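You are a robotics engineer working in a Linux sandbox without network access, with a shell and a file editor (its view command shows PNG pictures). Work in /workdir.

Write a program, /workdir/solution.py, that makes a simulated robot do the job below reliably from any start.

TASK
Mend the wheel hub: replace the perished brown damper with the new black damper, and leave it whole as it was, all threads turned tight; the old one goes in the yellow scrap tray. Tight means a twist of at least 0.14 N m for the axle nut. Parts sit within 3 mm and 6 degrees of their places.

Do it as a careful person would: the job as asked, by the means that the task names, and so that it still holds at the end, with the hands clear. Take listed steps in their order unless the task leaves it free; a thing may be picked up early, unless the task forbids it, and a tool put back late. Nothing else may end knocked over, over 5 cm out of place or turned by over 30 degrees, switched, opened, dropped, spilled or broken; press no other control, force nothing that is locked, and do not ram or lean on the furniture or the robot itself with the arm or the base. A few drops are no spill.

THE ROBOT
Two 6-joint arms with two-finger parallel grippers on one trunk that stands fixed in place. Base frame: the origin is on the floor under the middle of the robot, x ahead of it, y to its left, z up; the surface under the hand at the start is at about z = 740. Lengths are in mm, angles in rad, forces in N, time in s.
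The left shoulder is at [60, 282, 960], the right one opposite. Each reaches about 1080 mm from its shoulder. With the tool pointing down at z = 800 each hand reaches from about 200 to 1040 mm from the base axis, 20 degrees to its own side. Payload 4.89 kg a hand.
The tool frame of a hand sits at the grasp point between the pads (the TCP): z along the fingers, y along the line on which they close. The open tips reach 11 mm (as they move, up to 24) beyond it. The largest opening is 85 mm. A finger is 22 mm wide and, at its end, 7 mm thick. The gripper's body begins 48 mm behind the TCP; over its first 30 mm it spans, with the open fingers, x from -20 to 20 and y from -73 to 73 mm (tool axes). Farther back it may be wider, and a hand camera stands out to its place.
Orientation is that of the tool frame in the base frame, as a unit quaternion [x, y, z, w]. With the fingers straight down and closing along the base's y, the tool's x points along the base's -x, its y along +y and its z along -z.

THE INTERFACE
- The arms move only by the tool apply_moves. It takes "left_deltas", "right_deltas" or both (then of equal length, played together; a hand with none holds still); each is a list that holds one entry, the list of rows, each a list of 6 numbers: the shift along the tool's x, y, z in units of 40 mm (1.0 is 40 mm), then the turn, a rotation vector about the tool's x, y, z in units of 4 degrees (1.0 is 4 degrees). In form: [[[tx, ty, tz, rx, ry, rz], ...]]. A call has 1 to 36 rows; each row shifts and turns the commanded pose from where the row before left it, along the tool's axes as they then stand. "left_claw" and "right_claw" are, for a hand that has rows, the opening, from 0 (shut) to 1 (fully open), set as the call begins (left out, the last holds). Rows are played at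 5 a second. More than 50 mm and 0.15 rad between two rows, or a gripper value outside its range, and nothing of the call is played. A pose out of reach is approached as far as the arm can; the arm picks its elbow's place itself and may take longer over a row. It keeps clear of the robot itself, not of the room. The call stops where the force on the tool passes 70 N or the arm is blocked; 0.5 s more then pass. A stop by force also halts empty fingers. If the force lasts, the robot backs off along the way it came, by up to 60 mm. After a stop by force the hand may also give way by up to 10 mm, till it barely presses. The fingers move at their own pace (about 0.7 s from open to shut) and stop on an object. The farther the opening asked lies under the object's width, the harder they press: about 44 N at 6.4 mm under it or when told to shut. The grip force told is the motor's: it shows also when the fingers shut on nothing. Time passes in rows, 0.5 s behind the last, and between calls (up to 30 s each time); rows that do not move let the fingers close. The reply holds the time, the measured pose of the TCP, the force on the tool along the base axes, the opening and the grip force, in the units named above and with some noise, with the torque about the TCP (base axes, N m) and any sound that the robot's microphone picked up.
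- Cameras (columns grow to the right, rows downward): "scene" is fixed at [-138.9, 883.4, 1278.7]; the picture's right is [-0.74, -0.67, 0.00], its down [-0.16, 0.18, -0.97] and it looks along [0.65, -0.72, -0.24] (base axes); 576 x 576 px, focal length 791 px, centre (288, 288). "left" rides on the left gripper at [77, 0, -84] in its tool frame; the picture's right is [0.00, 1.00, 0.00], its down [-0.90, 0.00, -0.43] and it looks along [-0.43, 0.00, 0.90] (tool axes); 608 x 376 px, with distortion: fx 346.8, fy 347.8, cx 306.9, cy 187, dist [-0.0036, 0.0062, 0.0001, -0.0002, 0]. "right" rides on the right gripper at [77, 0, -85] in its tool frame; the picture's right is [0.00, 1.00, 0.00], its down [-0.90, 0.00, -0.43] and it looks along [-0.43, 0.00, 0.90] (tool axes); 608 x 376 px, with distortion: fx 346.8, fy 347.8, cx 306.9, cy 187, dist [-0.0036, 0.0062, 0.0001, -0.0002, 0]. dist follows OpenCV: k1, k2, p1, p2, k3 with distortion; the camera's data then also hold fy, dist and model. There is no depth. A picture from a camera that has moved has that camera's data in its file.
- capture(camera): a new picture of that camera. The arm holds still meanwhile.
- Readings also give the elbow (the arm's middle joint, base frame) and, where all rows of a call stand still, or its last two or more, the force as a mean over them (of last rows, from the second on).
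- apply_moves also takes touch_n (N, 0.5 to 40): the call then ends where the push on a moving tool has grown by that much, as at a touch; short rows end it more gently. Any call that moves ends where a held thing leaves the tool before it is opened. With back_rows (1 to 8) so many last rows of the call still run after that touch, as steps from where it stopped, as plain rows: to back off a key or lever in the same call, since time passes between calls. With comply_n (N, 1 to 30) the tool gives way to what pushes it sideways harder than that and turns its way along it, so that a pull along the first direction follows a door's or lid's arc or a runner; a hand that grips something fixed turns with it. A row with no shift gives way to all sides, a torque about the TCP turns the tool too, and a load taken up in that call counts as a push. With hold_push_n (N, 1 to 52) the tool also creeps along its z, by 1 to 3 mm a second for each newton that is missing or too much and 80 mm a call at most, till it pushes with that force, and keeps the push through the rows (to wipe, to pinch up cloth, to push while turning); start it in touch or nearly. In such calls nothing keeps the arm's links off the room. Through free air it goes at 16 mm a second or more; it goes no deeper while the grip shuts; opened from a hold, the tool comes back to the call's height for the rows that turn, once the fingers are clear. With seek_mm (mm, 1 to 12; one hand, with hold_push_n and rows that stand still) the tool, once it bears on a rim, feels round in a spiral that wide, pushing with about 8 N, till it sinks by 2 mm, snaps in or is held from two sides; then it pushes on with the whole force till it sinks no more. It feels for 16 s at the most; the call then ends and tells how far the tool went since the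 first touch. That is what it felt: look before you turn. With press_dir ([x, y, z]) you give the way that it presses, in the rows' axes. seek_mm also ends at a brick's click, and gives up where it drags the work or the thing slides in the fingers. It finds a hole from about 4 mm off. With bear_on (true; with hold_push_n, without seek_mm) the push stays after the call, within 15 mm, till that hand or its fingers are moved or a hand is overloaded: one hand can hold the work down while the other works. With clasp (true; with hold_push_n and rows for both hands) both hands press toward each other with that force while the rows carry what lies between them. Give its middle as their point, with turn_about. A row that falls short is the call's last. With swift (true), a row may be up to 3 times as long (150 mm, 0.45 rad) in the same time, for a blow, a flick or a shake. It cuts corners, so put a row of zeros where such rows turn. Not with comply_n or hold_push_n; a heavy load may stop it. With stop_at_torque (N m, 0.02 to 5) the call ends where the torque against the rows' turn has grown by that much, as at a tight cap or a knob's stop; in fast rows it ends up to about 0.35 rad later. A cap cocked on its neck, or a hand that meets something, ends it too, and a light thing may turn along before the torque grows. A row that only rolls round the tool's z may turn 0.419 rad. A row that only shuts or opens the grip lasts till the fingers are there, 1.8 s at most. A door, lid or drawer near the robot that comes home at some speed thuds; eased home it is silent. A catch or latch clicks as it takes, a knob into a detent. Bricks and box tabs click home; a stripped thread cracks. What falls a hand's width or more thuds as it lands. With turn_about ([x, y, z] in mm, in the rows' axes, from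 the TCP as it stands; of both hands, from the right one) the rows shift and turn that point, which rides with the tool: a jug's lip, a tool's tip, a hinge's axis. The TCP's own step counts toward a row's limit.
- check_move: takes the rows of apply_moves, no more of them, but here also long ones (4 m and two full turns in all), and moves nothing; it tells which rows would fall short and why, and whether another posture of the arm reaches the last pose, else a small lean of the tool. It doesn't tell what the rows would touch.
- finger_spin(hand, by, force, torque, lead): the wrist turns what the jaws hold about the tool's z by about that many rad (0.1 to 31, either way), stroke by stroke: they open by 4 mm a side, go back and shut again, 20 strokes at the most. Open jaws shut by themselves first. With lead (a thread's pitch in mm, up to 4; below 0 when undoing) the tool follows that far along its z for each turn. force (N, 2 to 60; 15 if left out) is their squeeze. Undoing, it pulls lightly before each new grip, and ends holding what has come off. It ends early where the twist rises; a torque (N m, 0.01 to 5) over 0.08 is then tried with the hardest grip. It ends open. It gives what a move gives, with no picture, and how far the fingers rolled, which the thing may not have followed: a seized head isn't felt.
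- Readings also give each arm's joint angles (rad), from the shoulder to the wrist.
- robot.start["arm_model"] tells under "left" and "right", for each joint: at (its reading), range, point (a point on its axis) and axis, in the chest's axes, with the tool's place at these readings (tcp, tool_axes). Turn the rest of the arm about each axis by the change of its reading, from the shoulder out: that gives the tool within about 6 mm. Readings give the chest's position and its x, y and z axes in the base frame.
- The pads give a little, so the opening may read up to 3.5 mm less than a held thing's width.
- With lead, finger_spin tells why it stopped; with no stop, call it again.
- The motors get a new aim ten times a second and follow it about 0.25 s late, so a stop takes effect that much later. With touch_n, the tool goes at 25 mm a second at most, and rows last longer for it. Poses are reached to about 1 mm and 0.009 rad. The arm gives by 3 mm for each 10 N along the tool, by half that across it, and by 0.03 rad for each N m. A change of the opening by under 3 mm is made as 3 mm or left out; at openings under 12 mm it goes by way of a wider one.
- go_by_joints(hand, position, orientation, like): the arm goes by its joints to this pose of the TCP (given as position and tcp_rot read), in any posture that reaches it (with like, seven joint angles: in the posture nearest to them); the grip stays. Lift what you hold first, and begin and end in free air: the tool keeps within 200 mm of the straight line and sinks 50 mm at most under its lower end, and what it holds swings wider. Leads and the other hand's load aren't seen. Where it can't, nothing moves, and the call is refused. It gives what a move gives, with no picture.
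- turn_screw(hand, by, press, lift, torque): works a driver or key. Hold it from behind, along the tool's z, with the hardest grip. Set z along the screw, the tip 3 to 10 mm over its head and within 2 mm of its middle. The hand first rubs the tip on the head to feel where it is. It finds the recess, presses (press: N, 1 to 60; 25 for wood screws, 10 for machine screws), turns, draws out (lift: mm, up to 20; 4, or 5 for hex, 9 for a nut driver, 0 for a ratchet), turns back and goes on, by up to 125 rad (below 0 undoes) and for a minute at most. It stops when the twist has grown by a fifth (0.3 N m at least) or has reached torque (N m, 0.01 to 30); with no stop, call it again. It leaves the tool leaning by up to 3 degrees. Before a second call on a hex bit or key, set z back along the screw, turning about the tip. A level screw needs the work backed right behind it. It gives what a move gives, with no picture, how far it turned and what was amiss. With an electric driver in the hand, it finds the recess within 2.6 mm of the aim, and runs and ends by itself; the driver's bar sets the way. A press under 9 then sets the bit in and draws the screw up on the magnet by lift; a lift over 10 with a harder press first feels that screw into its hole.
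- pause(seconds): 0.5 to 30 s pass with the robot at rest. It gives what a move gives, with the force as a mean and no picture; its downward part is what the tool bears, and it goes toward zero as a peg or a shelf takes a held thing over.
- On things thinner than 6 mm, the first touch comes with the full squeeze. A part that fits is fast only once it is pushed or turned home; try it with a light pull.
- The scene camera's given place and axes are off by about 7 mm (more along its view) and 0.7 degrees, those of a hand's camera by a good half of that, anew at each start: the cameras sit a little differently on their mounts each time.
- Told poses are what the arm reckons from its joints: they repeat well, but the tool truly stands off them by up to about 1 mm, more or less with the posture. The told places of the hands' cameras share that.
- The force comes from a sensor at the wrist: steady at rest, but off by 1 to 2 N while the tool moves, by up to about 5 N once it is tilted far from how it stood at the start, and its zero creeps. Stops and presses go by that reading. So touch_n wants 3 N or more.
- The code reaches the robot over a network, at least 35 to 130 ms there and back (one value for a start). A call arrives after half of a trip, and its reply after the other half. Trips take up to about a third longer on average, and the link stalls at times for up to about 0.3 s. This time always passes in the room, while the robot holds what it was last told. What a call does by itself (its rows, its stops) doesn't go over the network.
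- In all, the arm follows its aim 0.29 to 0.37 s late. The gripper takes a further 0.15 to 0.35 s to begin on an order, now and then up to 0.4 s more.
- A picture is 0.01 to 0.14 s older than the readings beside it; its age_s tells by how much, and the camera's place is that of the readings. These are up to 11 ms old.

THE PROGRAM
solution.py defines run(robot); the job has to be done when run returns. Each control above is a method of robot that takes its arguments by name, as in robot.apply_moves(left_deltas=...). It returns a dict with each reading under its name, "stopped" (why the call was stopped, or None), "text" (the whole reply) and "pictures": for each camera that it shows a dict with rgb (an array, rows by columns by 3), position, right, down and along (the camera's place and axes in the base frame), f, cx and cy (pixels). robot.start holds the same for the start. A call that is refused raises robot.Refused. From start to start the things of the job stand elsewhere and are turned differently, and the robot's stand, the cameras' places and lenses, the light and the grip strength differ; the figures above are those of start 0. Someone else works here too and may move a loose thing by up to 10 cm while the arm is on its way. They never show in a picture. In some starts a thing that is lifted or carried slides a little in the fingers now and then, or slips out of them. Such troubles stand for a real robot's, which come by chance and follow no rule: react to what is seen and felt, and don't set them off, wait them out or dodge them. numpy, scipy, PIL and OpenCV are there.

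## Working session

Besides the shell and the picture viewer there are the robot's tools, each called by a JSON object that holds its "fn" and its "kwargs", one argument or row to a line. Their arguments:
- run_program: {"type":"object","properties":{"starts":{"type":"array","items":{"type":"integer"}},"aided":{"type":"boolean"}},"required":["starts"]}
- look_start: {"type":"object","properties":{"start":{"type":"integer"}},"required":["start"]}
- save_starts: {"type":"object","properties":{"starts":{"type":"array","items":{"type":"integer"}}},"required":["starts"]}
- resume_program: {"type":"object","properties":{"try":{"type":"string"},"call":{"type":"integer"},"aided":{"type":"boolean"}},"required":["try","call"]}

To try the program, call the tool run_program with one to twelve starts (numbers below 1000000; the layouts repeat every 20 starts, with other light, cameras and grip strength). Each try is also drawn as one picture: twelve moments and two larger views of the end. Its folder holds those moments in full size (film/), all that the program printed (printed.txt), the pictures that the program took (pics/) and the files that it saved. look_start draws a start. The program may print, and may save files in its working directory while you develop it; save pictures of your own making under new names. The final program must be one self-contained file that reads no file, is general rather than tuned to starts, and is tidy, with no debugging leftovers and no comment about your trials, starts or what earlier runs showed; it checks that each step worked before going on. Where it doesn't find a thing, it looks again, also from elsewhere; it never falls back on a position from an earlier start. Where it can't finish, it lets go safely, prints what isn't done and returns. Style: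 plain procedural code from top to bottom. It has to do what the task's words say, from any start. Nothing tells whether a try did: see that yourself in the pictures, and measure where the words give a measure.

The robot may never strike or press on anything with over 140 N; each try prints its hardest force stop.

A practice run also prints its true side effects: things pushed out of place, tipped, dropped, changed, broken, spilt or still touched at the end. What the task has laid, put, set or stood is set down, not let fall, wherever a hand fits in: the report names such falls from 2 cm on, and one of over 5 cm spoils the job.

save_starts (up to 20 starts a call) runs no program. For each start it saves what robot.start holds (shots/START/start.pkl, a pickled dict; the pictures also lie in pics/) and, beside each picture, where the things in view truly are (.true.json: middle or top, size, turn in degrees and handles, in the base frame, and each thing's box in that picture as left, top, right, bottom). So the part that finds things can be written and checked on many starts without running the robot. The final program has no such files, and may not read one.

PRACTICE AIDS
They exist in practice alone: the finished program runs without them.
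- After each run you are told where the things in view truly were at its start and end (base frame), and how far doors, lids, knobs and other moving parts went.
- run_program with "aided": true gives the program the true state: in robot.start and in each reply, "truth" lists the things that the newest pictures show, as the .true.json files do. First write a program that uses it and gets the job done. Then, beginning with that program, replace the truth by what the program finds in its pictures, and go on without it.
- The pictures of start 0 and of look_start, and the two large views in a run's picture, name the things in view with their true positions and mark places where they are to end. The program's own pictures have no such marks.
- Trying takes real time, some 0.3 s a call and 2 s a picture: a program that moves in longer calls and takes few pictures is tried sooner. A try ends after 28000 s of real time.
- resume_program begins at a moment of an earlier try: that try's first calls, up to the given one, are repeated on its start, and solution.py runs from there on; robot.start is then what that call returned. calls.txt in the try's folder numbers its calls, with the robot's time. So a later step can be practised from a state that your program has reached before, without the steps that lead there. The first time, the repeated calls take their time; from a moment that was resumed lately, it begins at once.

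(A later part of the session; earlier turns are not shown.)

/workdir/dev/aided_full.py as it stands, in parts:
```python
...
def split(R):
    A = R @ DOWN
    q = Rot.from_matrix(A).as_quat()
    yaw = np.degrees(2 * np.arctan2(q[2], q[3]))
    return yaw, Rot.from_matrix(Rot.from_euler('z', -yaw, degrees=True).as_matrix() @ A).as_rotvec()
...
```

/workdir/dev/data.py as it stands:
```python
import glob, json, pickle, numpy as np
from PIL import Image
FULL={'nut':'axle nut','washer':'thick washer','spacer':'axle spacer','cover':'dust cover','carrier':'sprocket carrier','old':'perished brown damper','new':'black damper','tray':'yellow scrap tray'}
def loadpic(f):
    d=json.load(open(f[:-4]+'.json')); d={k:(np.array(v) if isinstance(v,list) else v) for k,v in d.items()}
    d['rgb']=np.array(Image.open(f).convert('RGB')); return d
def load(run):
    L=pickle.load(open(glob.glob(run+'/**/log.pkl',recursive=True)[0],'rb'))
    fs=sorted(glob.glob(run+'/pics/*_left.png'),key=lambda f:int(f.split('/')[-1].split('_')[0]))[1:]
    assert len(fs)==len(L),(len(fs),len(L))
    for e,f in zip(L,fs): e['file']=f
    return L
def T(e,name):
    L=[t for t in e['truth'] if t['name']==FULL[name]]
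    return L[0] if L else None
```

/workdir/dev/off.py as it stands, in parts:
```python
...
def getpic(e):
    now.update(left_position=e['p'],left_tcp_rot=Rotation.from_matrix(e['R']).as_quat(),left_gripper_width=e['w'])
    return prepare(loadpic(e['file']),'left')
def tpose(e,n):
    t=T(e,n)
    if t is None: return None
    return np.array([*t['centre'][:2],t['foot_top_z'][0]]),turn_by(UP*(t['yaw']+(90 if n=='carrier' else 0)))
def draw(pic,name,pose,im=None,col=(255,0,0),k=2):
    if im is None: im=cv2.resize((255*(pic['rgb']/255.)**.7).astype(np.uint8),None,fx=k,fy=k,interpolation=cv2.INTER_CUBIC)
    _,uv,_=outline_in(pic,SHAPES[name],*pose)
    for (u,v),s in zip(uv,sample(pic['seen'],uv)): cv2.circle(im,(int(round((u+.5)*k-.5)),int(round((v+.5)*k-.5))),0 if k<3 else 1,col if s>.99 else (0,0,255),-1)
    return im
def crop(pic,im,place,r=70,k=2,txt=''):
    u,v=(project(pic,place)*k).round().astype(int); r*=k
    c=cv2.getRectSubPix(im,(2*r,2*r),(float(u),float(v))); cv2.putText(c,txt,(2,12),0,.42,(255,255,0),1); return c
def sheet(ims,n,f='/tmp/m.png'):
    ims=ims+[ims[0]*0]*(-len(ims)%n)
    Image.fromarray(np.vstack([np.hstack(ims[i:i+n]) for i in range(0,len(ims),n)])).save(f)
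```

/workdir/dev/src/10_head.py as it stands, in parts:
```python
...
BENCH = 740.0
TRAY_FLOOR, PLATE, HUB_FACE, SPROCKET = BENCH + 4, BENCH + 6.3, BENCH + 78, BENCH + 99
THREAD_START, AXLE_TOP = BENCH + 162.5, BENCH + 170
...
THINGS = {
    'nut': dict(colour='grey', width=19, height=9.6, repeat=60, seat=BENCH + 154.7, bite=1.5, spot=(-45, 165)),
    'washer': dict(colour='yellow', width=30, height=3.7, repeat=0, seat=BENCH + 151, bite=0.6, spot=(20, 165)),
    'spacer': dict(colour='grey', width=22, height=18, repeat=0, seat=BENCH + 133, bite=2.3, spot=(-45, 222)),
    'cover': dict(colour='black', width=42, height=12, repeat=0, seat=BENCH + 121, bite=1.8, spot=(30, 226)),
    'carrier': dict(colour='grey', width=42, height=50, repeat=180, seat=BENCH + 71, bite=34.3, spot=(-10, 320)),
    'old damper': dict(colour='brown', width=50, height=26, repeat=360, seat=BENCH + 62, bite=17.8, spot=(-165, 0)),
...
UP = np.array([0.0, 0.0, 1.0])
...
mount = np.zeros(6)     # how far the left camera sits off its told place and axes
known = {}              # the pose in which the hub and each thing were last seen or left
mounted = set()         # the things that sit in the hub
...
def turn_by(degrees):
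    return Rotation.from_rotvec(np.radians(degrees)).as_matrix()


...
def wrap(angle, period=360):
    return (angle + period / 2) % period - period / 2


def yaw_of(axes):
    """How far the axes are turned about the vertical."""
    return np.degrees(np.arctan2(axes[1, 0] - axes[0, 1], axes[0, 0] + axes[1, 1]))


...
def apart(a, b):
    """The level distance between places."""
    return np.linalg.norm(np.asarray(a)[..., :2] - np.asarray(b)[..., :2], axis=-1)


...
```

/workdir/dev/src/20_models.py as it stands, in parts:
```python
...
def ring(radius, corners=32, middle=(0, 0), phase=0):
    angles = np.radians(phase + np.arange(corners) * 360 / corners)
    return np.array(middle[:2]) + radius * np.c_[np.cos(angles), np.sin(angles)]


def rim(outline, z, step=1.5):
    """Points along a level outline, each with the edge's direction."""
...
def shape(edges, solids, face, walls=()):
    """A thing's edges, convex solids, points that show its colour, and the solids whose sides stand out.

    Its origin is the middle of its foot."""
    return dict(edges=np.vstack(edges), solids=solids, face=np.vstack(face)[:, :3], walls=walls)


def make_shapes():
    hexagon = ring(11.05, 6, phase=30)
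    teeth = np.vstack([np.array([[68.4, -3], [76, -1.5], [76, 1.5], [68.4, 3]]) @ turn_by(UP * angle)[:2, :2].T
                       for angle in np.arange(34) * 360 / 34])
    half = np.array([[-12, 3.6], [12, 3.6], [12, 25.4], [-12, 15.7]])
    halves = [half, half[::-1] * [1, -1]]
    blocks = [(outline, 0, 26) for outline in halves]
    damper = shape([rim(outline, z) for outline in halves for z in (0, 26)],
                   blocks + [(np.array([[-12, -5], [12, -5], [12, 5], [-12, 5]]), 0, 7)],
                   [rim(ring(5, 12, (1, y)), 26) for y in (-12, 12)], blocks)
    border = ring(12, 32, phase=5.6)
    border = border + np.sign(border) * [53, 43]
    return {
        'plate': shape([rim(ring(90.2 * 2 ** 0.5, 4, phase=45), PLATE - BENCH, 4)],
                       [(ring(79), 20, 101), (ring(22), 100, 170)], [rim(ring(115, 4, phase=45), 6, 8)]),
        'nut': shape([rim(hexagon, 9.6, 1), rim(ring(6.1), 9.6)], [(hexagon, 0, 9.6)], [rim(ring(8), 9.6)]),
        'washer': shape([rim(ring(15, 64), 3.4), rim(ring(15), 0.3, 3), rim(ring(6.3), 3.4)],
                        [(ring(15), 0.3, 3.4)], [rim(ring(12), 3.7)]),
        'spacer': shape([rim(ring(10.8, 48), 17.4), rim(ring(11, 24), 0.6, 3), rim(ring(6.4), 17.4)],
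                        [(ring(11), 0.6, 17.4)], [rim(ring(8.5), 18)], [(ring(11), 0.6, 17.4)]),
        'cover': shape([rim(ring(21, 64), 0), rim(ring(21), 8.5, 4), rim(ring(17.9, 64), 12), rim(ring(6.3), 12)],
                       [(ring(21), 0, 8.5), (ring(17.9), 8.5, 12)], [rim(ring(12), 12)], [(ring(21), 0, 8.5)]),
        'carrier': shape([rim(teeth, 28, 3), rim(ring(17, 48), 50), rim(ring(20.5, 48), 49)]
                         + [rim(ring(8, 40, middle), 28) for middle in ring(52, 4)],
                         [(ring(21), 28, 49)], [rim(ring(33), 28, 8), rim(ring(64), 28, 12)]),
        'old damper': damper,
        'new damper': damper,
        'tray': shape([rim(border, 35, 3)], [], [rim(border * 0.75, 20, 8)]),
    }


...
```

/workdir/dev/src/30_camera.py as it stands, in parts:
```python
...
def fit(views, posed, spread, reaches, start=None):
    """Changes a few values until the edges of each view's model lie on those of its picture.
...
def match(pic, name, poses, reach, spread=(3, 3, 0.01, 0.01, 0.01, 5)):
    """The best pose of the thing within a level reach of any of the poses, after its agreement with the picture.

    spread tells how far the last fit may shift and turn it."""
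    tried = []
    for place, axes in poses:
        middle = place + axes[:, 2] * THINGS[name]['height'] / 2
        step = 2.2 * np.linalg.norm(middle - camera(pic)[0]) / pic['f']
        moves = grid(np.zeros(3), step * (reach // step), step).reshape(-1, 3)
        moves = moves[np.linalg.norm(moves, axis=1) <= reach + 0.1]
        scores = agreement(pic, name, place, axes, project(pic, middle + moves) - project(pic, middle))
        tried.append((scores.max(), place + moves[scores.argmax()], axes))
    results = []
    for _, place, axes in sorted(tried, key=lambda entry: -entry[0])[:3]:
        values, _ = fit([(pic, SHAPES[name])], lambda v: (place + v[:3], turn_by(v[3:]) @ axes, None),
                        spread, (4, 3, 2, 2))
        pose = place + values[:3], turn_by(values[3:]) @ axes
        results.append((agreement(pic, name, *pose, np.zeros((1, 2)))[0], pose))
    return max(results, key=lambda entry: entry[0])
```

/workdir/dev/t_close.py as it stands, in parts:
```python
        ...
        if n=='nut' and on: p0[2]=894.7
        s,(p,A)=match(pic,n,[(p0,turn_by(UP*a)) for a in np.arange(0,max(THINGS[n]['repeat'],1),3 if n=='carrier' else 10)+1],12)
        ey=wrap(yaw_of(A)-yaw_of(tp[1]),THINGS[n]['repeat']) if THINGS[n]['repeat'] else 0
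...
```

```bash
cd /workdir && python3 - <<'E'
import re
f='dev/src/20_models.py'; s=open(f).read()
s=s.replace("[[68.4, -3], [76, -1.5], [76, 1.5], [68.4, 3]]","[[68.5, -3.2], [76.5, -1.7], [76.5, 1.7], [68.5, 3.2]]").replace("np.arange(34) * 360 / 34","range(0, 360, 10)")
s=s.replace("[[-12, 3.6], [12, 3.6], [12, 25.4], [-12, 15.7]]","[[-11.15, 4.1], [11.15, 4.1], [11.15, 25], [-11.15, 15.45]]").replace("[[-12, -5], [12, -5], [12, 5], [-12, 5]]","[[-11, -5], [11, -5], [11, 5], [-11, 5]]")
s=s.replace("rim(teeth, 28, 3), rim(ring(17, 48), 50)","rim(teeth, 29.5, 3), rim(ring(17.2, 48), 50)").replace("rim(ring(8, 40, middle), 28)","rim(ring(8.2, 40, middle), 29.5)").replace("(ring(21), 28, 49)], [rim(ring(33), 28, 8), rim(ring(64), 28, 12)]","(ring(21), 29, 49)], [rim(ring(33), 29, 8), rim(ring(64), 29, 12)]")
open(f,'w').write(s)
f='dev/src/10_head.py'; s=open(f).read()
s=s.replace("height=50, repeat=180","height=50, repeat=90").replace("BENCH + 78, BENCH + 99","BENCH + 78, BENCH + 100.5")
open(f,'w').write(s)
E
python3 dev/t_close.py | grep -E "carrier|damper"
cat > dev/t_hand.py <<'E'
exec(open('/workdir/dev/off.py').read())
CAL=pickle.load(open('/workdir/dev/cal.pkl','rb')); rng=np.random.default_rng(0); res={}; ims=[]
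for run in CAL:
    L=load(run); mount[:]=CAL[run][3:9]; d=np.r_[CAL[run][:2],0]; hub=np.array([*T(L[1],'nut')['centre'][:2],740])+d; known['hub']=hub,np.eye(3)
    for i,e in enumerate(L):
        w=e['tag'].split()
        if w[0] not in('held',): continue
        n=w[1]+(' damper' if w[1] in('old','new') else ''); tp=tpose(e,n)
        if tp is None: continue
        mounted.clear(); c=T(e,'carrier')
        if c and abs(c['foot_top_z'][0]-811)<2: mounted.add('carrier')
        pic=getpic(e)
        for k in range(3):
            t0=time.time()
            p0=tp[0]+d+[*rng.uniform(-3,3,2),rng.uniform(0,6)]; y0=yaw_of(tp[1])+rng.uniform(-7,7)
            s,(p,A)=match(pic,n,[(p0-UP*z,turn_by(UP*(y0+a))) for z in (0,3,6) for a in (range(-9,10,3) if THINGS[n]['repeat'] else [0])],6,(3,3,3,1,1,5))
            ey=wrap(yaw_of(A)-yaw_of(tp[1]),THINGS[n]['repeat']) if THINGS[n]['repeat'] else 0
            res.setdefault((n,'hub' if apart(tp[0],hub)<60 else 'bench'),[]).append([s,*(p-tp[0]-d),ey,np.degrees(np.arccos(A[2,2]))-T(e,n)['tilt'],time.time()-t0])
        if n=='new damper' or run.endswith('t14'): ims.append(crop(pic,draw(pic,n,(p,A)),p+UP*THINGS[n]['height']/2,r=75,txt='%s %.2f'%(n,s)))
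for k in sorted(res):
    r=np.array(res[k]); print('%-20s'%' '.join(k),'score',np.sort(r[:,0])[:9:3],'err mean',r[:,1:6].mean(0),'max',abs(r[:,1:6]).max(0),'t %.2f'%r[:,6].mean())
sheet(ims,6)
E
python3 dev/t_hand.py
```

```text
carrier at bench                 score [0.36 0.42 0.43 0.46 0.53 0.57] err mean [0.53 0.33 0.17] max [ 1.87  1.53 40.69] t 0.43
carrier at hub                   score [0.4  0.42 0.46 0.46 0.51 0.51] err mean [ 0.3   0.28 23.33] max [ 1.16  1.16 39.99] t 0.45
carrier fitted hub               score [0.44 0.45 0.54 0.54 0.59 0.62] err mean [-0.45  0.07 -0.17] max [ 1.02  0.75 20.17] t 0.22
carrier high bench               score [0.49 0.52 0.53 0.57 0.59 0.59] err mean [0.03 0.12 8.42] max [ 0.98  0.98 20.18] t 0.17
carrier high hub                 score [0.4  0.46 0.48 0.57 0.57 0.59] err mean [-0.25 -0.04 -3.26] max [ 0.6   0.43 20.33] t 0.24
carrier look bench               score [0.52 0.52 0.53 0.53 0.58 0.64] err mean [ 0.23  0.02 11.34] max [ 1.08  0.62 20.18] t 0.25
carrier look hub                 score [0.44 0.45 0.56 0.57 0.59 0.6 ] err mean [-0.03 -0.14 -0.01] max [ 0.51  0.36 20.41] t 0.28
carrier parked bench             score [0.48 0.52 0.53 0.55 0.63 0.65] err mean [ 0.48  0.12 -0.14] max [ 1.51  0.59 40.29] t 0.25
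new damper at bench              score [0.47 0.54 0.56 0.58 0.63 0.63] err mean [-0.24 -0.56 -1.13] max [2.16 1.22 2.47] t 0.26
new damper high bench            score [0.5  0.52 0.57 0.57 0.64 0.65] err mean [-0.37 -0.05 -0.21] max [1.18 1.81 0.9 ] t 0.12
new damper look bench            score [0.57 0.59 0.61 0.62 0.62 0.68] err mean [-0.36 -0.08 -0.84] max [0.95 1.61 1.63] t 0.17
old damper at hub                score [0.5  0.51 0.53 0.55 0.57 0.6 ] err mean [-0.38  0.14  0.02] max [0.77 1.66 0.25] t 0.19
old damper high hub              score [0.54 0.54 0.55 0.55 0.55 0.61] err mean [-0.28 -0.18 -0.05] max [0.55 0.67 0.4 ] t 0.11
old damper look hub              score [0.55 0.57 0.58 0.58 0.6  0.64] err mean [-0.35 -0.12 -0.03] max [0.56 0.97 0.51] t 0.13
carrier bench        score [0.32 0.49 0.51] err mean [ 0.1   0.03  1.26 -0.7   0.2 ] max [ 1.96  1.18  2.23 10.48  0.58] t 0.13
carrier hub          score [0.41 0.59 0.6 ] err mean [ 0.01 -0.07  0.95  0.39  0.27] max [0.82 0.45 2.31 9.83 0.66] t 0.14
cover bench          score [0.65 0.67 0.68] err mean [ 0.04 -0.14  0.74  0.    0.28] max [0.47 0.58 1.78 0.   0.67] t 0.03
cover hub            score [0.53 0.55 0.57] err mean [0.05 0.2  0.3  0.   0.29] max [1.13 0.64 1.49 0.   0.54] t 0.04
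new damper hub       score [0.56 0.59 0.6 ] err mean [-0.18  1.49 -1.37 -0.18  0.83] max [1.   3.19 2.53 2.66 1.89] t 0.08
nut bench            score [0.72 0.83 0.84] err mean [-0.66 -0.18  1.26 -0.39  0.11] max [2.14 0.67 3.59 1.08 0.92] t 0.05
nut hub              score [0.67 0.76 0.8 ] err mean [-0.62  0.21  1.09 -0.28  0.29] max [1.79 0.7  3.   1.12 0.76] t 0.06
old damper bench     score [0.33 0.53 0.58] err mean [ 1.68 -0.5   0.05  0.67 -4.6 ] max [ 5.57  2.47  3.3   4.91 13.47] t 0.08
spacer bench         score [0.54 0.6  0.62] err mean [-0.25  0.32  0.67  0.    0.17] max [2.16 1.02 3.35 0.   0.85] t 0.03
spacer hub           score [0.54 0.55 0.57] err mean [0.13 0.05 0.18 0.   0.47] max [2.48 1.09 2.14 0.   0.96] t 0.03
washer bench         score [0.78 0.79 0.8 ] err mean [ 0.05  0.17  0.23  0.   -0.26] max [1.05 0.48 1.87 0.   1.55] t 0.03
washer hub           score [0.69 0.73 0.75] err mean [ 0.17 -0.19 -0.04  0.    0.17] max [1.29 0.6  1.78 0.   0.79] t 0.03
```

View /tmp/m.png

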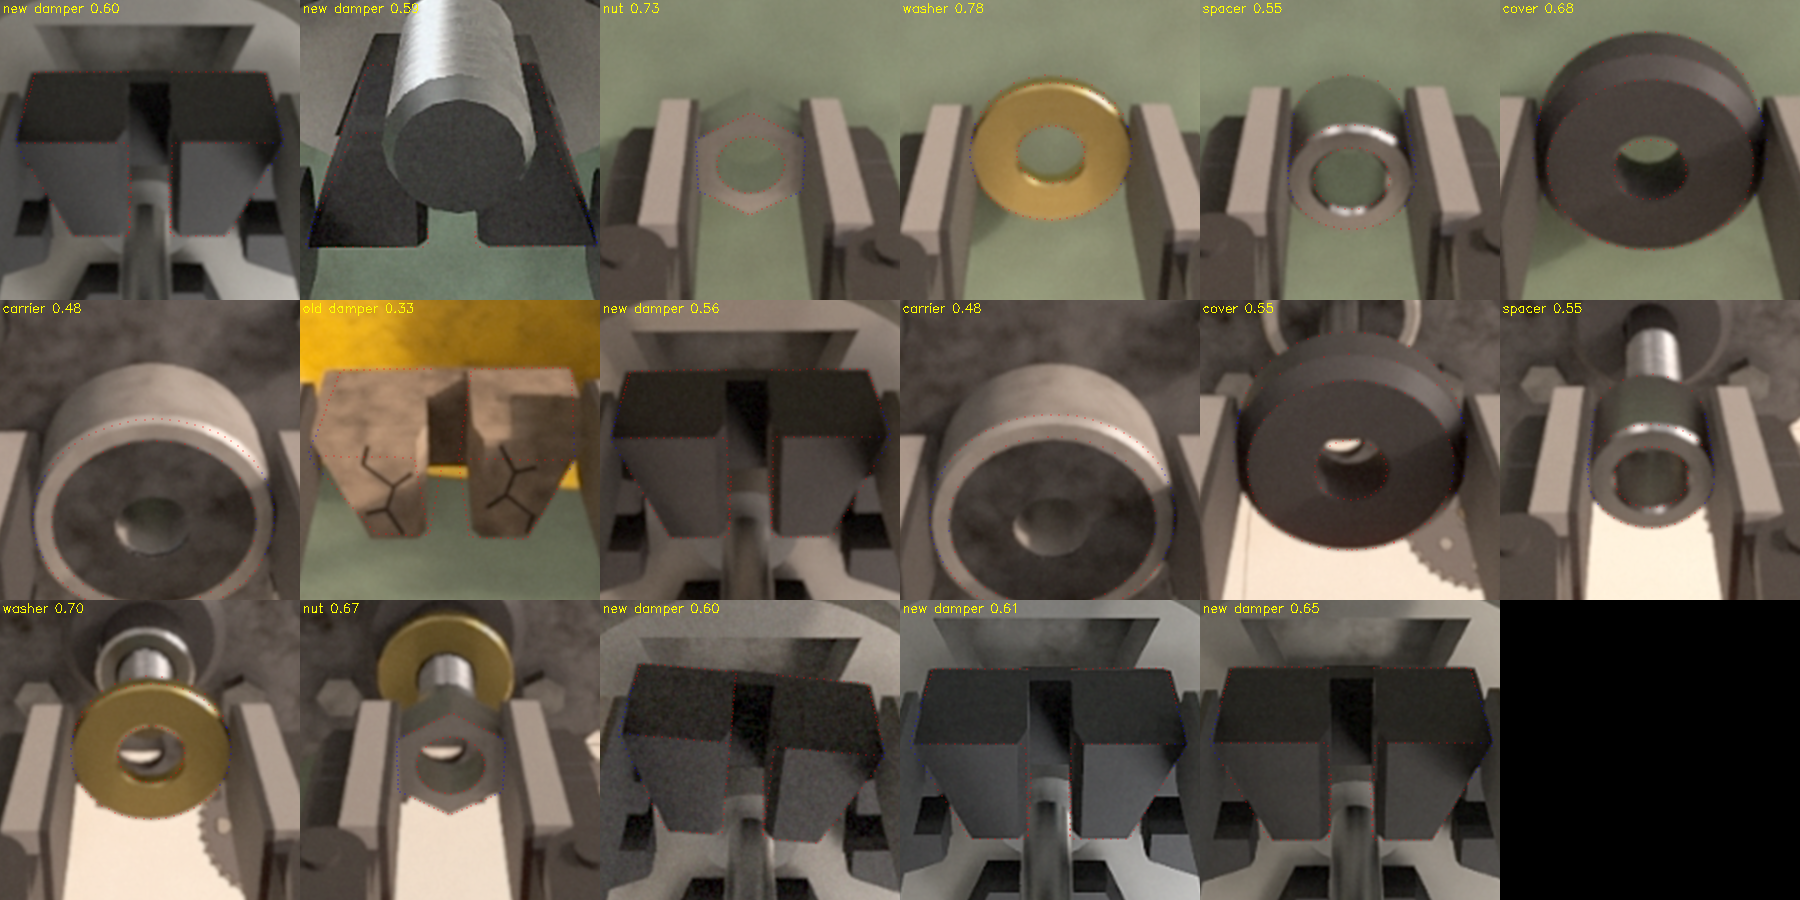

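```bash
cd /workdir && sed -i "s/3 if n=='carrier' else 10/2.5 if n=='carrier' else 10/" dev/t_close.py && python3 dev/t_close.py | grep -E "carrier"
cat > /tmp/t.py <<'E'
exec(open('/workdir/dev/off.py').read())
CAL=pickle.load(open('/workdir/dev/cal.pkl','rb')); rng=np.random.default_rng(0)
def stencil(pic, colour):
    return dict(pic, image=np.dstack([60 + 100 * cv2.GaussianBlur(pic[colour], (0, 0), 1)] * 3))
for run in CAL:
    L=load(run); hub=np.array([*T(L[1],'nut')['centre'][:2],740]); mount[:]=0
    pics=[getpic(e) for e in L[1:5]]
    print(run[-8:],CAL[run][:9])
    W=shape([rim(ring(15.1,96),154.4)],[(ring(11.5),155,165),(ring(7),155,171)],[rim(ring(13),155)])
    for k in range(3):
        g=np.array([*rng.uniform(-5,5,2),0]); y0=rng.uniform(-4,4)
        posed=lambda v:(hub+g+[v[0],v[1],0],turn_by(UP*(y0+v[2])),v[3:]); sp=[8,8,5,4,4,4,.3,.3,.3]
        v,s=fit([(stencil(p,'red'),SHAPES['plate']) for p in pics],posed,sp,(16,12,8,5))
        v,s=fit([(stencil(p,'red'),SHAPES['plate']) for p in pics]+[(stencil(p,'yellow'),W) for p in pics],posed,sp,(10,7,5,3),v)
        v,s=fit([(p,m) for p in pics for m in (SHAPES['plate'],W)],posed,sp,(3,3,2,2),v)
        print('        ',v+np.r_[g[:2],y0,np.zeros(6)],round(s,2))
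E
python3 /tmp/t.py
```

```text
carrier at bench                 score [0.26 0.36 0.43 0.47 0.47 0.53] err mean [0.45 0.17 0.41] max [1.22 1.97 1.81] t 0.49
carrier at hub                   score [0.22 0.3  0.34 0.35 0.42 0.64] err mean [-0.49  0.66  0.67] max [1.85 1.74 0.93] t 0.44
carrier fitted hub               score [0.52 0.54 0.56 0.57 0.59 0.62] err mean [-0.45  0.19 -0.1 ] max [1.05 0.88 1.34] t 0.23
carrier high bench               score [0.58 0.59 0.59 0.59 0.6  0.62] err mean [ 0.03  0.14 -0.14] max [0.98 1.   0.56] t 0.18
carrier high hub                 score [0.55 0.57 0.57 0.59 0.6  0.62] err mean [-0.26 -0.06 -0.1 ] max [0.55 0.49 0.78] t 0.21
carrier look bench               score [0.48 0.58 0.64 0.64 0.65 0.65] err mean [ 0.11  0.06 -0.19] max [1.   0.62 1.  ] t 0.24
carrier look hub                 score [0.55 0.56 0.56 0.57 0.59 0.6 ] err mean [-0.09 -0.22 -0.11] max [0.49 0.36 0.89] t 0.24
carrier parked bench             score [0.51 0.55 0.56 0.6  0.63 0.65] err mean [ 0.2   0.08 -0.39] max [1.31 0.84 0.99] t 0.24
0_start1 [-0.04  0.07 -0.01 -0.5  -0.34 -6.13 -0.02  0.   -0.03]
         [-0.15  0.3   0.21 -0.37  0.26 -5.84  0.15  0.04 -0.24] 0.99
         [-0.15  0.29  0.23 -0.39  0.25 -5.83  0.15  0.04 -0.26] 0.98
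         [-0.15  0.3   0.22 -0.37  0.25 -5.84  0.14  0.04 -0.24] 0.98
_start13 [ 0.07 -0.2  -0.47 -0.56  1.8   4.96 -0.08  0.08  0.22]
         [ 0.34 -0.12 -0.18 -0.9   1.79  5.29 -0.1   0.16  0.01] 0.99
         [ 0.19 -0.09 -0.25 -0.67  1.92  5.68 -0.05  0.13  0.03] 0.97
         [ 0.19 -0.09 -0.25 -0.66  1.93  5.67 -0.05  0.13  0.03] 0.97
_start14 [ 0.78 -0.11 -0.26 -2.25  4.3  -0.34 -0.13 -0.13  0.27]
         [ 0.97 -0.15 -0.02 -2.46  6.73 -0.93  0.29 -0.12  0.24] 0.95
         [ 0.97 -0.14 -0.01 -2.46  6.73 -0.93  0.29 -0.12  0.24] 0.95
         [ 0.97 -0.15 -0.   -2.47  6.72 -0.93  0.29 -0.11  0.23] 0.96
0_start2 [ 1.27  1.12 -0.2   0.02  0.85 -5.16  0.04 -0.12  0.31]
         [ 1.26  1.13  0.17 -0.45  0.67 -5.49  0.   -0.   -0.  ] 0.92
         [ 1.26  1.13  0.16 -0.44  0.67 -5.49  0.01 -0.01  0.  ] 0.92
         [ 1.26  1.13  0.15 -0.44  0.67 -5.49  0.01 -0.    0.  ] 0.92
0_start3 [ 0.35 -1.39 -0.45 -0.16 -2.64 -3.14 -0.31  0.27  0.44]
         [ 0.38 -1.32 -0.29 -0.36 -3.08 -2.43 -0.43  0.33  0.3 ] 0.93
         [ 0.38 -1.32 -0.29 -0.36 -3.09 -2.43 -0.43  0.33  0.3 ] 0.93
         [ 0.38 -1.32 -0.29 -0.36 -3.08 -2.42 -0.43  0.33  0.3 ] 0.93
0_start9 [-1.41 -0.93  0.2  -0.28 -0.92 -1.09  0.04  0.04  0.15]
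         [-1.24 -0.83 -0.03  0.02 -0.86 -0.29  0.03 -0.    0.34] 0.99
         [-1.24 -0.83 -0.03  0.02 -0.85 -0.3   0.03 -0.    0.34] 0.98
         [-1.24 -0.83 -0.04  0.02 -0.86 -0.31  0.03 -0.    0.35] 0.98
```

```bash
cd /workdir && sed -i "s/2.5 if n=='carrier' else 10/2 if n=='carrier' else 10/" dev/t_close.py && sed -i 's/spread, (4, 3, 2, 2))/spread, (6, 5, 4, 3, 2, 2))/' dev/src/30_camera.py && python3 dev/t_close.py | grep -E " at "
cat > /tmp/t.py <<'E'
exec(open('/workdir/dev/off.py').read())
CAL=pickle.load(open('/workdir/dev/cal.pkl','rb')); rng=np.random.default_rng(0); C2={}
def stencil(pic, colour):
    return dict(pic, image=np.dstack([60 + 100 * cv2.GaussianBlur(pic[colour], (0, 0), 1)] * 3))
for run in CAL:
    L=load(run); hub=np.array([*T(L[1],'nut')['centre'][:2],740]); mount[:]=0
    pics=[getpic(e) for e in L[1:5]]
    print(run[-8:],CAL[run][:9])
    W=shape([SHAPES[n]['edges']+[0,0,THINGS[n]['seat']-BENCH,0,0,0] for n in ('carrier','washer','washer','cover')],[(ring(21),101,119),(ring(21),121,129.5),(ring(11),133,151),(ring(15),151.3,154.4),(ring(11.5),154,165),(ring(7),155,171)],[rim(ring(13),155)])
    for k in range(3):
        g=np.array([*rng.uniform(-5,5,2),0]); y0=rng.uniform(-4,4)
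        posed=lambda v:(hub+g+[v[0],v[1],0],turn_by(UP*(y0+v[2])),v[3:]); sp=[8,8,5,4,4,4,.3,.3,.3]
        v,s=fit([(stencil(p,'red'),SHAPES['plate']) for p in pics],posed,[8,8,5,4,4,4,.05,.05,.05],(16,12,8,5))
        v,s=fit([(p,m) for p in pics for m in (SHAPES['plate'],W)],posed,sp,(6,5,4,3,3,2,2),v)
        print('        ',v+np.r_[g[:2],y0,np.zeros(6)],round(s,2))
    C2[run]=v+np.r_[g[:2],y0,np.zeros(6)]
pickle.dump(C2,open('/workdir/dev/cal2.pkl','wb'))
E
python3 /tmp/t.py; sed -i 's/cal.pkl/cal2.pkl/' dev/t_close.py dev/t_hand.py; python3 dev/t_close.py | grep -E " at "
```

```text
carrier at bench                 score [0.39 0.48 0.61 0.64 0.65 0.67] err mean [ 0.53  0.17 -0.09] max [2.06 0.85 0.47] t 0.58
carrier at hub                   score [0.45 0.45 0.48 0.48 0.53 0.64] err mean [ 0.   -0.06 -0.37] max [1.47 0.91 0.97] t 0.58
cover at bench                   score [0.67 0.69 0.7  0.71 0.71 0.72] err mean [0.19 0.01 0.  ] max [1.26 0.49 0.  ] t 0.02
cover at hub                     score [0.64 0.67 0.69 0.71 0.73 0.73] err mean [ 0.07 -0.01  0.  ] max [1.17 0.44 0.  ] t 0.02
new damper at bench              score [0.53 0.54 0.55 0.6  0.64 0.64] err mean [-0.22 -0.53 -0.73] max [1.94 1.12 1.12] t 0.21
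nut at bench                     score [0.81 0.84 0.85 0.86 0.86 0.86] err mean [ 0.27  0.27 -0.47] max [1.22 1.15 0.92] t 0.04
old damper at hub                score [0.51 0.51 0.54 0.56 0.58 0.6 ] err mean [-0.34  0.13 -0.15] max [0.65 1.65 0.42] t 0.18
spacer at bench                  score [0.   0.65 0.68 0.69 0.7  0.7 ] err mean [-0.87 -0.22  0.  ] max [7.12 1.54 0.  ] t 0.01
spacer at hub                    score [0.47 0.54 0.54 0.56 0.59 0.6 ] err mean [0.3  0.38 0.  ] max [1.5  0.73 0.  ] t 0.01
washer at bench                  score [0.81 0.81 0.81 0.81 0.82 0.82] err mean [0.35 0.19 0.  ] max [1.31 0.57 0.  ] t 0.01
washer at hub                    score [0.78 0.79 0.8  0.81 0.81 0.81] err mean [0.25 0.17 0.  ] max [1.38 0.6  0.  ] t 0.01
0_start1 [-0.04  0.07 -0.01 -0.5  -0.34 -6.13 -0.02  0.   -0.03]
         [-0.26  0.24  0.15 -0.36 -0.54 -5.76  0.03  0.02 -0.19] 0.83
         [-0.26  0.24  0.16 -0.36 -0.53 -5.76  0.03  0.02 -0.2 ] 0.83
         [-0.26  0.24  0.15 -0.36 -0.54 -5.76  0.03  0.02 -0.19] 0.83
_start13 [ 0.07 -0.2  -0.47 -0.56  1.8   4.96 -0.08  0.08  0.22]
         [ 1.92 -0.2  -1.45 -2.52  0.63  3.35 -0.43  0.3   0.3 ] 0.42
         [ 0.12 -0.08 -0.45 -0.3   2.03  6.25  0.02  0.03  0.22] 0.87
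         [ 0.12 -0.08 -0.45 -0.3   2.03  6.25  0.02  0.03  0.22] 0.87
_start14 [ 0.78 -0.11 -0.26 -2.25  4.3  -0.34 -0.13 -0.13  0.27]
         [ 0.82 -0.29 -0.12 -2.54  6.   -1.1   0.19 -0.12  0.35] 0.84
         [ 0.82 -0.29 -0.12 -2.54  6.   -1.09  0.19 -0.12  0.34] 0.84
         [ 0.82 -0.29 -0.11 -2.53  5.99 -1.09  0.18 -0.12  0.34] 0.84
0_start2 [ 1.27  1.12 -0.2   0.02  0.85 -5.16  0.04 -0.12  0.31]
         [ 1.19  1.04  0.26 -0.73  0.43 -5.04  0.    0.06 -0.12] 0.85
         [ 1.19  1.05  0.26 -0.73  0.43 -5.04  0.    0.06 -0.12] 0.85
         [ 1.19  1.04  0.26 -0.73  0.43 -5.04  0.    0.06 -0.12] 0.85
0_start3 [ 0.35 -1.39 -0.45 -0.16 -2.64 -3.14 -0.31  0.27  0.44]
         [ 0.31 -1.38 -0.3  -0.24 -3.07 -1.95 -0.38  0.29  0.34] 0.86
         [ 0.31 -1.38 -0.3  -0.24 -3.07 -1.95 -0.38  0.29  0.35] 0.85
         [ 0.31 -1.38 -0.3  -0.24 -3.07 -1.95 -0.38  0.29  0.34] 0.85
0_start9 [-1.41 -0.93  0.2  -0.28 -0.92 -1.09  0.04  0.04  0.15]
         [-1.33 -0.88 -0.05  0.11 -1.12  0.48  0.04 -0.03  0.32] 0.85
         [-1.33 -0.88 -0.05  0.11 -1.12  0.48  0.04 -0.03  0.32] 0.85
         [-1.33 -0.88 -0.05  0.11 -1.12  0.48  0.04 -0.03  0.32] 0.85
carrier at bench                 score [0.47 0.65 0.68 0.69 0.7  0.71] err mean [0.32 0.14 0.14] max [1.24 0.78 0.87] t 0.57
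carrier at hub                   score [0.42 0.61 0.63 0.64 0.66 0.66] err mean [ 0.01  0.13 -0.2 ] max [1.24 0.85 0.75] t 0.52
cover at bench                   score [0.7  0.71 0.71 0.71 0.71 0.74] err mean [0.17 0.01 0.  ] max [0.8  0.49 0.  ] t 0.02
cover at hub                     score [0.63 0.67 0.68 0.7  0.72 0.74] err mean [ 0.   -0.02  0.  ] max [0.35 0.44 0.  ] t 0.02
new damper at bench              score [0.55 0.58 0.61 0.64 0.65 0.67] err mean [-0.09 -0.04 -0.66] max [0.48 1.42 0.87] t 0.19
nut at bench                     score [0.81 0.84 0.85 0.86 0.86 0.87] err mean [ 0.09  0.28 -0.38] max [0.66 1.2  0.58] t 0.05
old damper at hub                score [0.53 0.54 0.56 0.57 0.58 0.58] err mean [-0.34 -0.17 -0.09] max [0.43 0.53 0.5 ] t 0.17
spacer at bench                  score [0.   0.67 0.68 0.68 0.7  0.71] err mean [-1.01 -0.22  0.  ] max [7.12 1.54 0.  ] t 0.01
spacer at hub                    score [0.52 0.53 0.54 0.54 0.56 0.59] err mean [0.17 0.39 0.  ] max [1.24 0.73 0.  ] t 0.01
washer at bench                  score [0.81 0.81 0.81 0.81 0.82 0.82] err mean [0.19 0.19 0.  ] max [0.98 0.48 0.  ] t 0.01
washer at hub                    score [0.75 0.8  0.81 0.81 0.81 0.81] err mean [0.15 0.16 0.  ] max [1.3 0.6 0. ] t 0.01
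```

```bash
cd /workdir && grep -n -i -E "spin|\|.*twist|twist|seek" runs/010_start3/printed.txt | tail -20; grep -h -A3 "LOST" runs/010_*/printed.txt | cut -c1-220 | head -30; ls runs/010_start3; python3 - <<'E'
import json,glob,numpy as np
for s in range(20):
    L={}
    for f in glob.glob(f'/workdir/shots/{s}/**/*.true.json',recursive=True):
        d=json.load(open(f)); d=d if isinstance(d,list) else d.get('things',d)
        for t in d:
            if 'centre' in t and (t['name']!='black damper' or t['centre'][2]<770): L[t['name']]=t
    h=np.array(L['axle nut']['centre'][:2]); o='%2d hub %s'%(s,h)
    for n in ('black damper','yellow scrap tray','leaflet'):
        if n in L: c=np.array(L[n]['centre'][:2]); o+=' | %s %s yaw %4.0f r %.0f'%(n[:6],c-h,L[n]['yaw'],np.linalg.norm(c-[60,420]))
    print(o)
E
```

```text
128:nut spin t462 p[537.4 254.6 921.7] F[0.6, 0.6, -0.2] w29.2 g0 | T[537.0, 255.0, 900.0] y-107 tilt0 inhand[ 1.  0. 22.] dyaw-91 the twist at the wrist rose to
129:   | fingers rolled: 4.346; strokes: 4; stopped: the twist at the wrist rose to the torque asked for
131:nut twist t466 p[537.2 254.7 920.8] F[0.3, 0.5, 0.0] w19.1 g26 | T[537.0, 255.0, 900.0] y-107 tilt0 inhand[ 0.  0. 21.] dyaw-90 
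133:nut twist t467 p[537.2 254.7 920.8] F[-1.1, 0.5, 0.4] w19.1 g27 | T[537.0, 255.0, 900.0] y-107 tilt0 inhand[ 0.  0. 21.] dyaw-89 
135:nut twist t468 p[537.3 254.8 920.8] F[-1.1, 1.1, 1.2] w19.1 g26 | T[537.0, 255.0, 900.0] y-108 tilt0 inhand[ 0.  0. 21.] dyaw-89 
137:nut twist t468 p[537.2 254.8 920.8] F[0.0, 1.2, 0.1] w19.1 g27 | T[537.0, 255.0, 900.0] y-109 tilt0 inhand[ 0.  0. 21.] dyaw-89 
washer LOST t346 p[508.8 370.2 881.8] F[0.0, -0.6, 0.4] w0.0 g19 | T[507.0, 368.0, 742.0] y-131 tilt0 inhand[  3.  -2. 140.] dyaw-131  the held thing left the tool;
washer LOST t350 p[508.7 370.3 999.9] F[-0.2, -0.9, 0.4] w42.2 g0 | T[507.0, 368.0, 742.0] y-131 tilt0 inhand[  3.  -2. 258.] dyaw-131 
washer look t351 p[506.9 368.  834.5] F[0.3, -0.4, 0.2] w42.2 g0 | T[507.0, 368.0, 742.0] y-131 tilt0 inhand[ 0.  0. 93.] dyaw-131 
washer at t353 p[506.8 367.5 764.1] F[0.5, -0.7, 0.7] w42.2 g0 | T[507.0, 368.0, 742.0] y-131 tilt0 inhand[-0.  0. 22.] dyaw-131 
washer grip t355 p[506.7 367.5 764.1] F[0.3, -0.6, 0.5] w29.9 g22 | T[507.0, 367.0, 742.0] y-131 tilt0 inhand[-0. -0. 22.] dyaw-131 
calls.txt
film
film.png
log.pkl
pics
printed.txt
solution.py
 0 hub [737.  55.] | black  [-141.  -97.] yaw   70 r 708 | yellow [ -39. -240.] yaw  -19 r 879
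 1 hub [487. 205.] | black  [-178. -109.] yaw  145 r 409 | yellow [  28. -180.] yaw -176 r 603 | leafle [235.  71.] yaw  -89 r 677
 2 hub [437. 305.] | black  [-150.  -95.] yaw  114 r 309 | yellow [  22. -169.] yaw  -92 r 490 | leafle [234.  31.] yaw  -90 r 617
 3 hub [537. 255.] | black  [-164. -140.] yaw   30 r 437 | yellow [  40. -250.] yaw  -90 r 663 | leafle [220. 115.] yaw  -91 r 699
 4 hub [687. 105.] | black  [-143. -153.] yaw  -31 r 673
 5 hub [687. 105.] | black  [ -76. -265.] yaw   63 r 800
 6 hub [637.  55.] | black  [ -63. -217.] yaw -153 r 776 | yellow [-185. -104.] yaw  -86 r 611
 7 hub [637. 155.] | black  [-188. -167.] yaw  -59 r 581 | yellow [  40. -250.] yaw  -90 r 804
 8 hub [437. 205.] | black  [-130. -302.] yaw  128 r 573 | yellow [  -1. -204.] yaw  -10 r 563 | leafle [225. 120.] yaw  -91 r 609
 9 hub [787.   5.] | black  [-196. -190.] yaw  173 r 805 | yellow [   8. -186.] yaw   44 r 949
10 hub [787. 105.] | black  [ -97. -263.] yaw  -48 r 855
11 hub [487. 305.] | black  [  33. -122.] yaw -145 r 517 | yellow [ -93. -254.] yaw  170 r 498 | leafle [217.  54.] yaw  -93 r 647
12 hub [537. 305.] | black  [-172. -184.] yaw  -37 r 427
13 hub [437. 255.] | black  [-157.  -42.] yaw  -27 r 302 | yellow [-132. -271.] yaw   63 r 500
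14 hub [737.  55.] | black  [-141. -140.] yaw -164 r 736 | yellow [  40. -250.] yaw  -90 r 945
15 hub [587. 205.] | black  [-127. -160.] yaw   94 r 548 | yellow [  40. -250.] yaw  -90 r 733
16 hub [737.  55.] | black  [-183.   -9.] yaw  -37 r 620 | yellow [  40. -250.] yaw  -90 r 945
17 hub [487. 305.] | black  [   8. -195.] yaw -118 r 534 | yellow [-163.  -94.] yaw    9 r 337 | leafle [207. 130.] yaw  -90 r 634
18 hub [787. 105.] | black  [-179. -223.] yaw -157 r 768
19 hub [637.  55.] | black  [-136.   13.] yaw -163 r 564 | yellow [ -89. -283.] yaw   78 r 811
```

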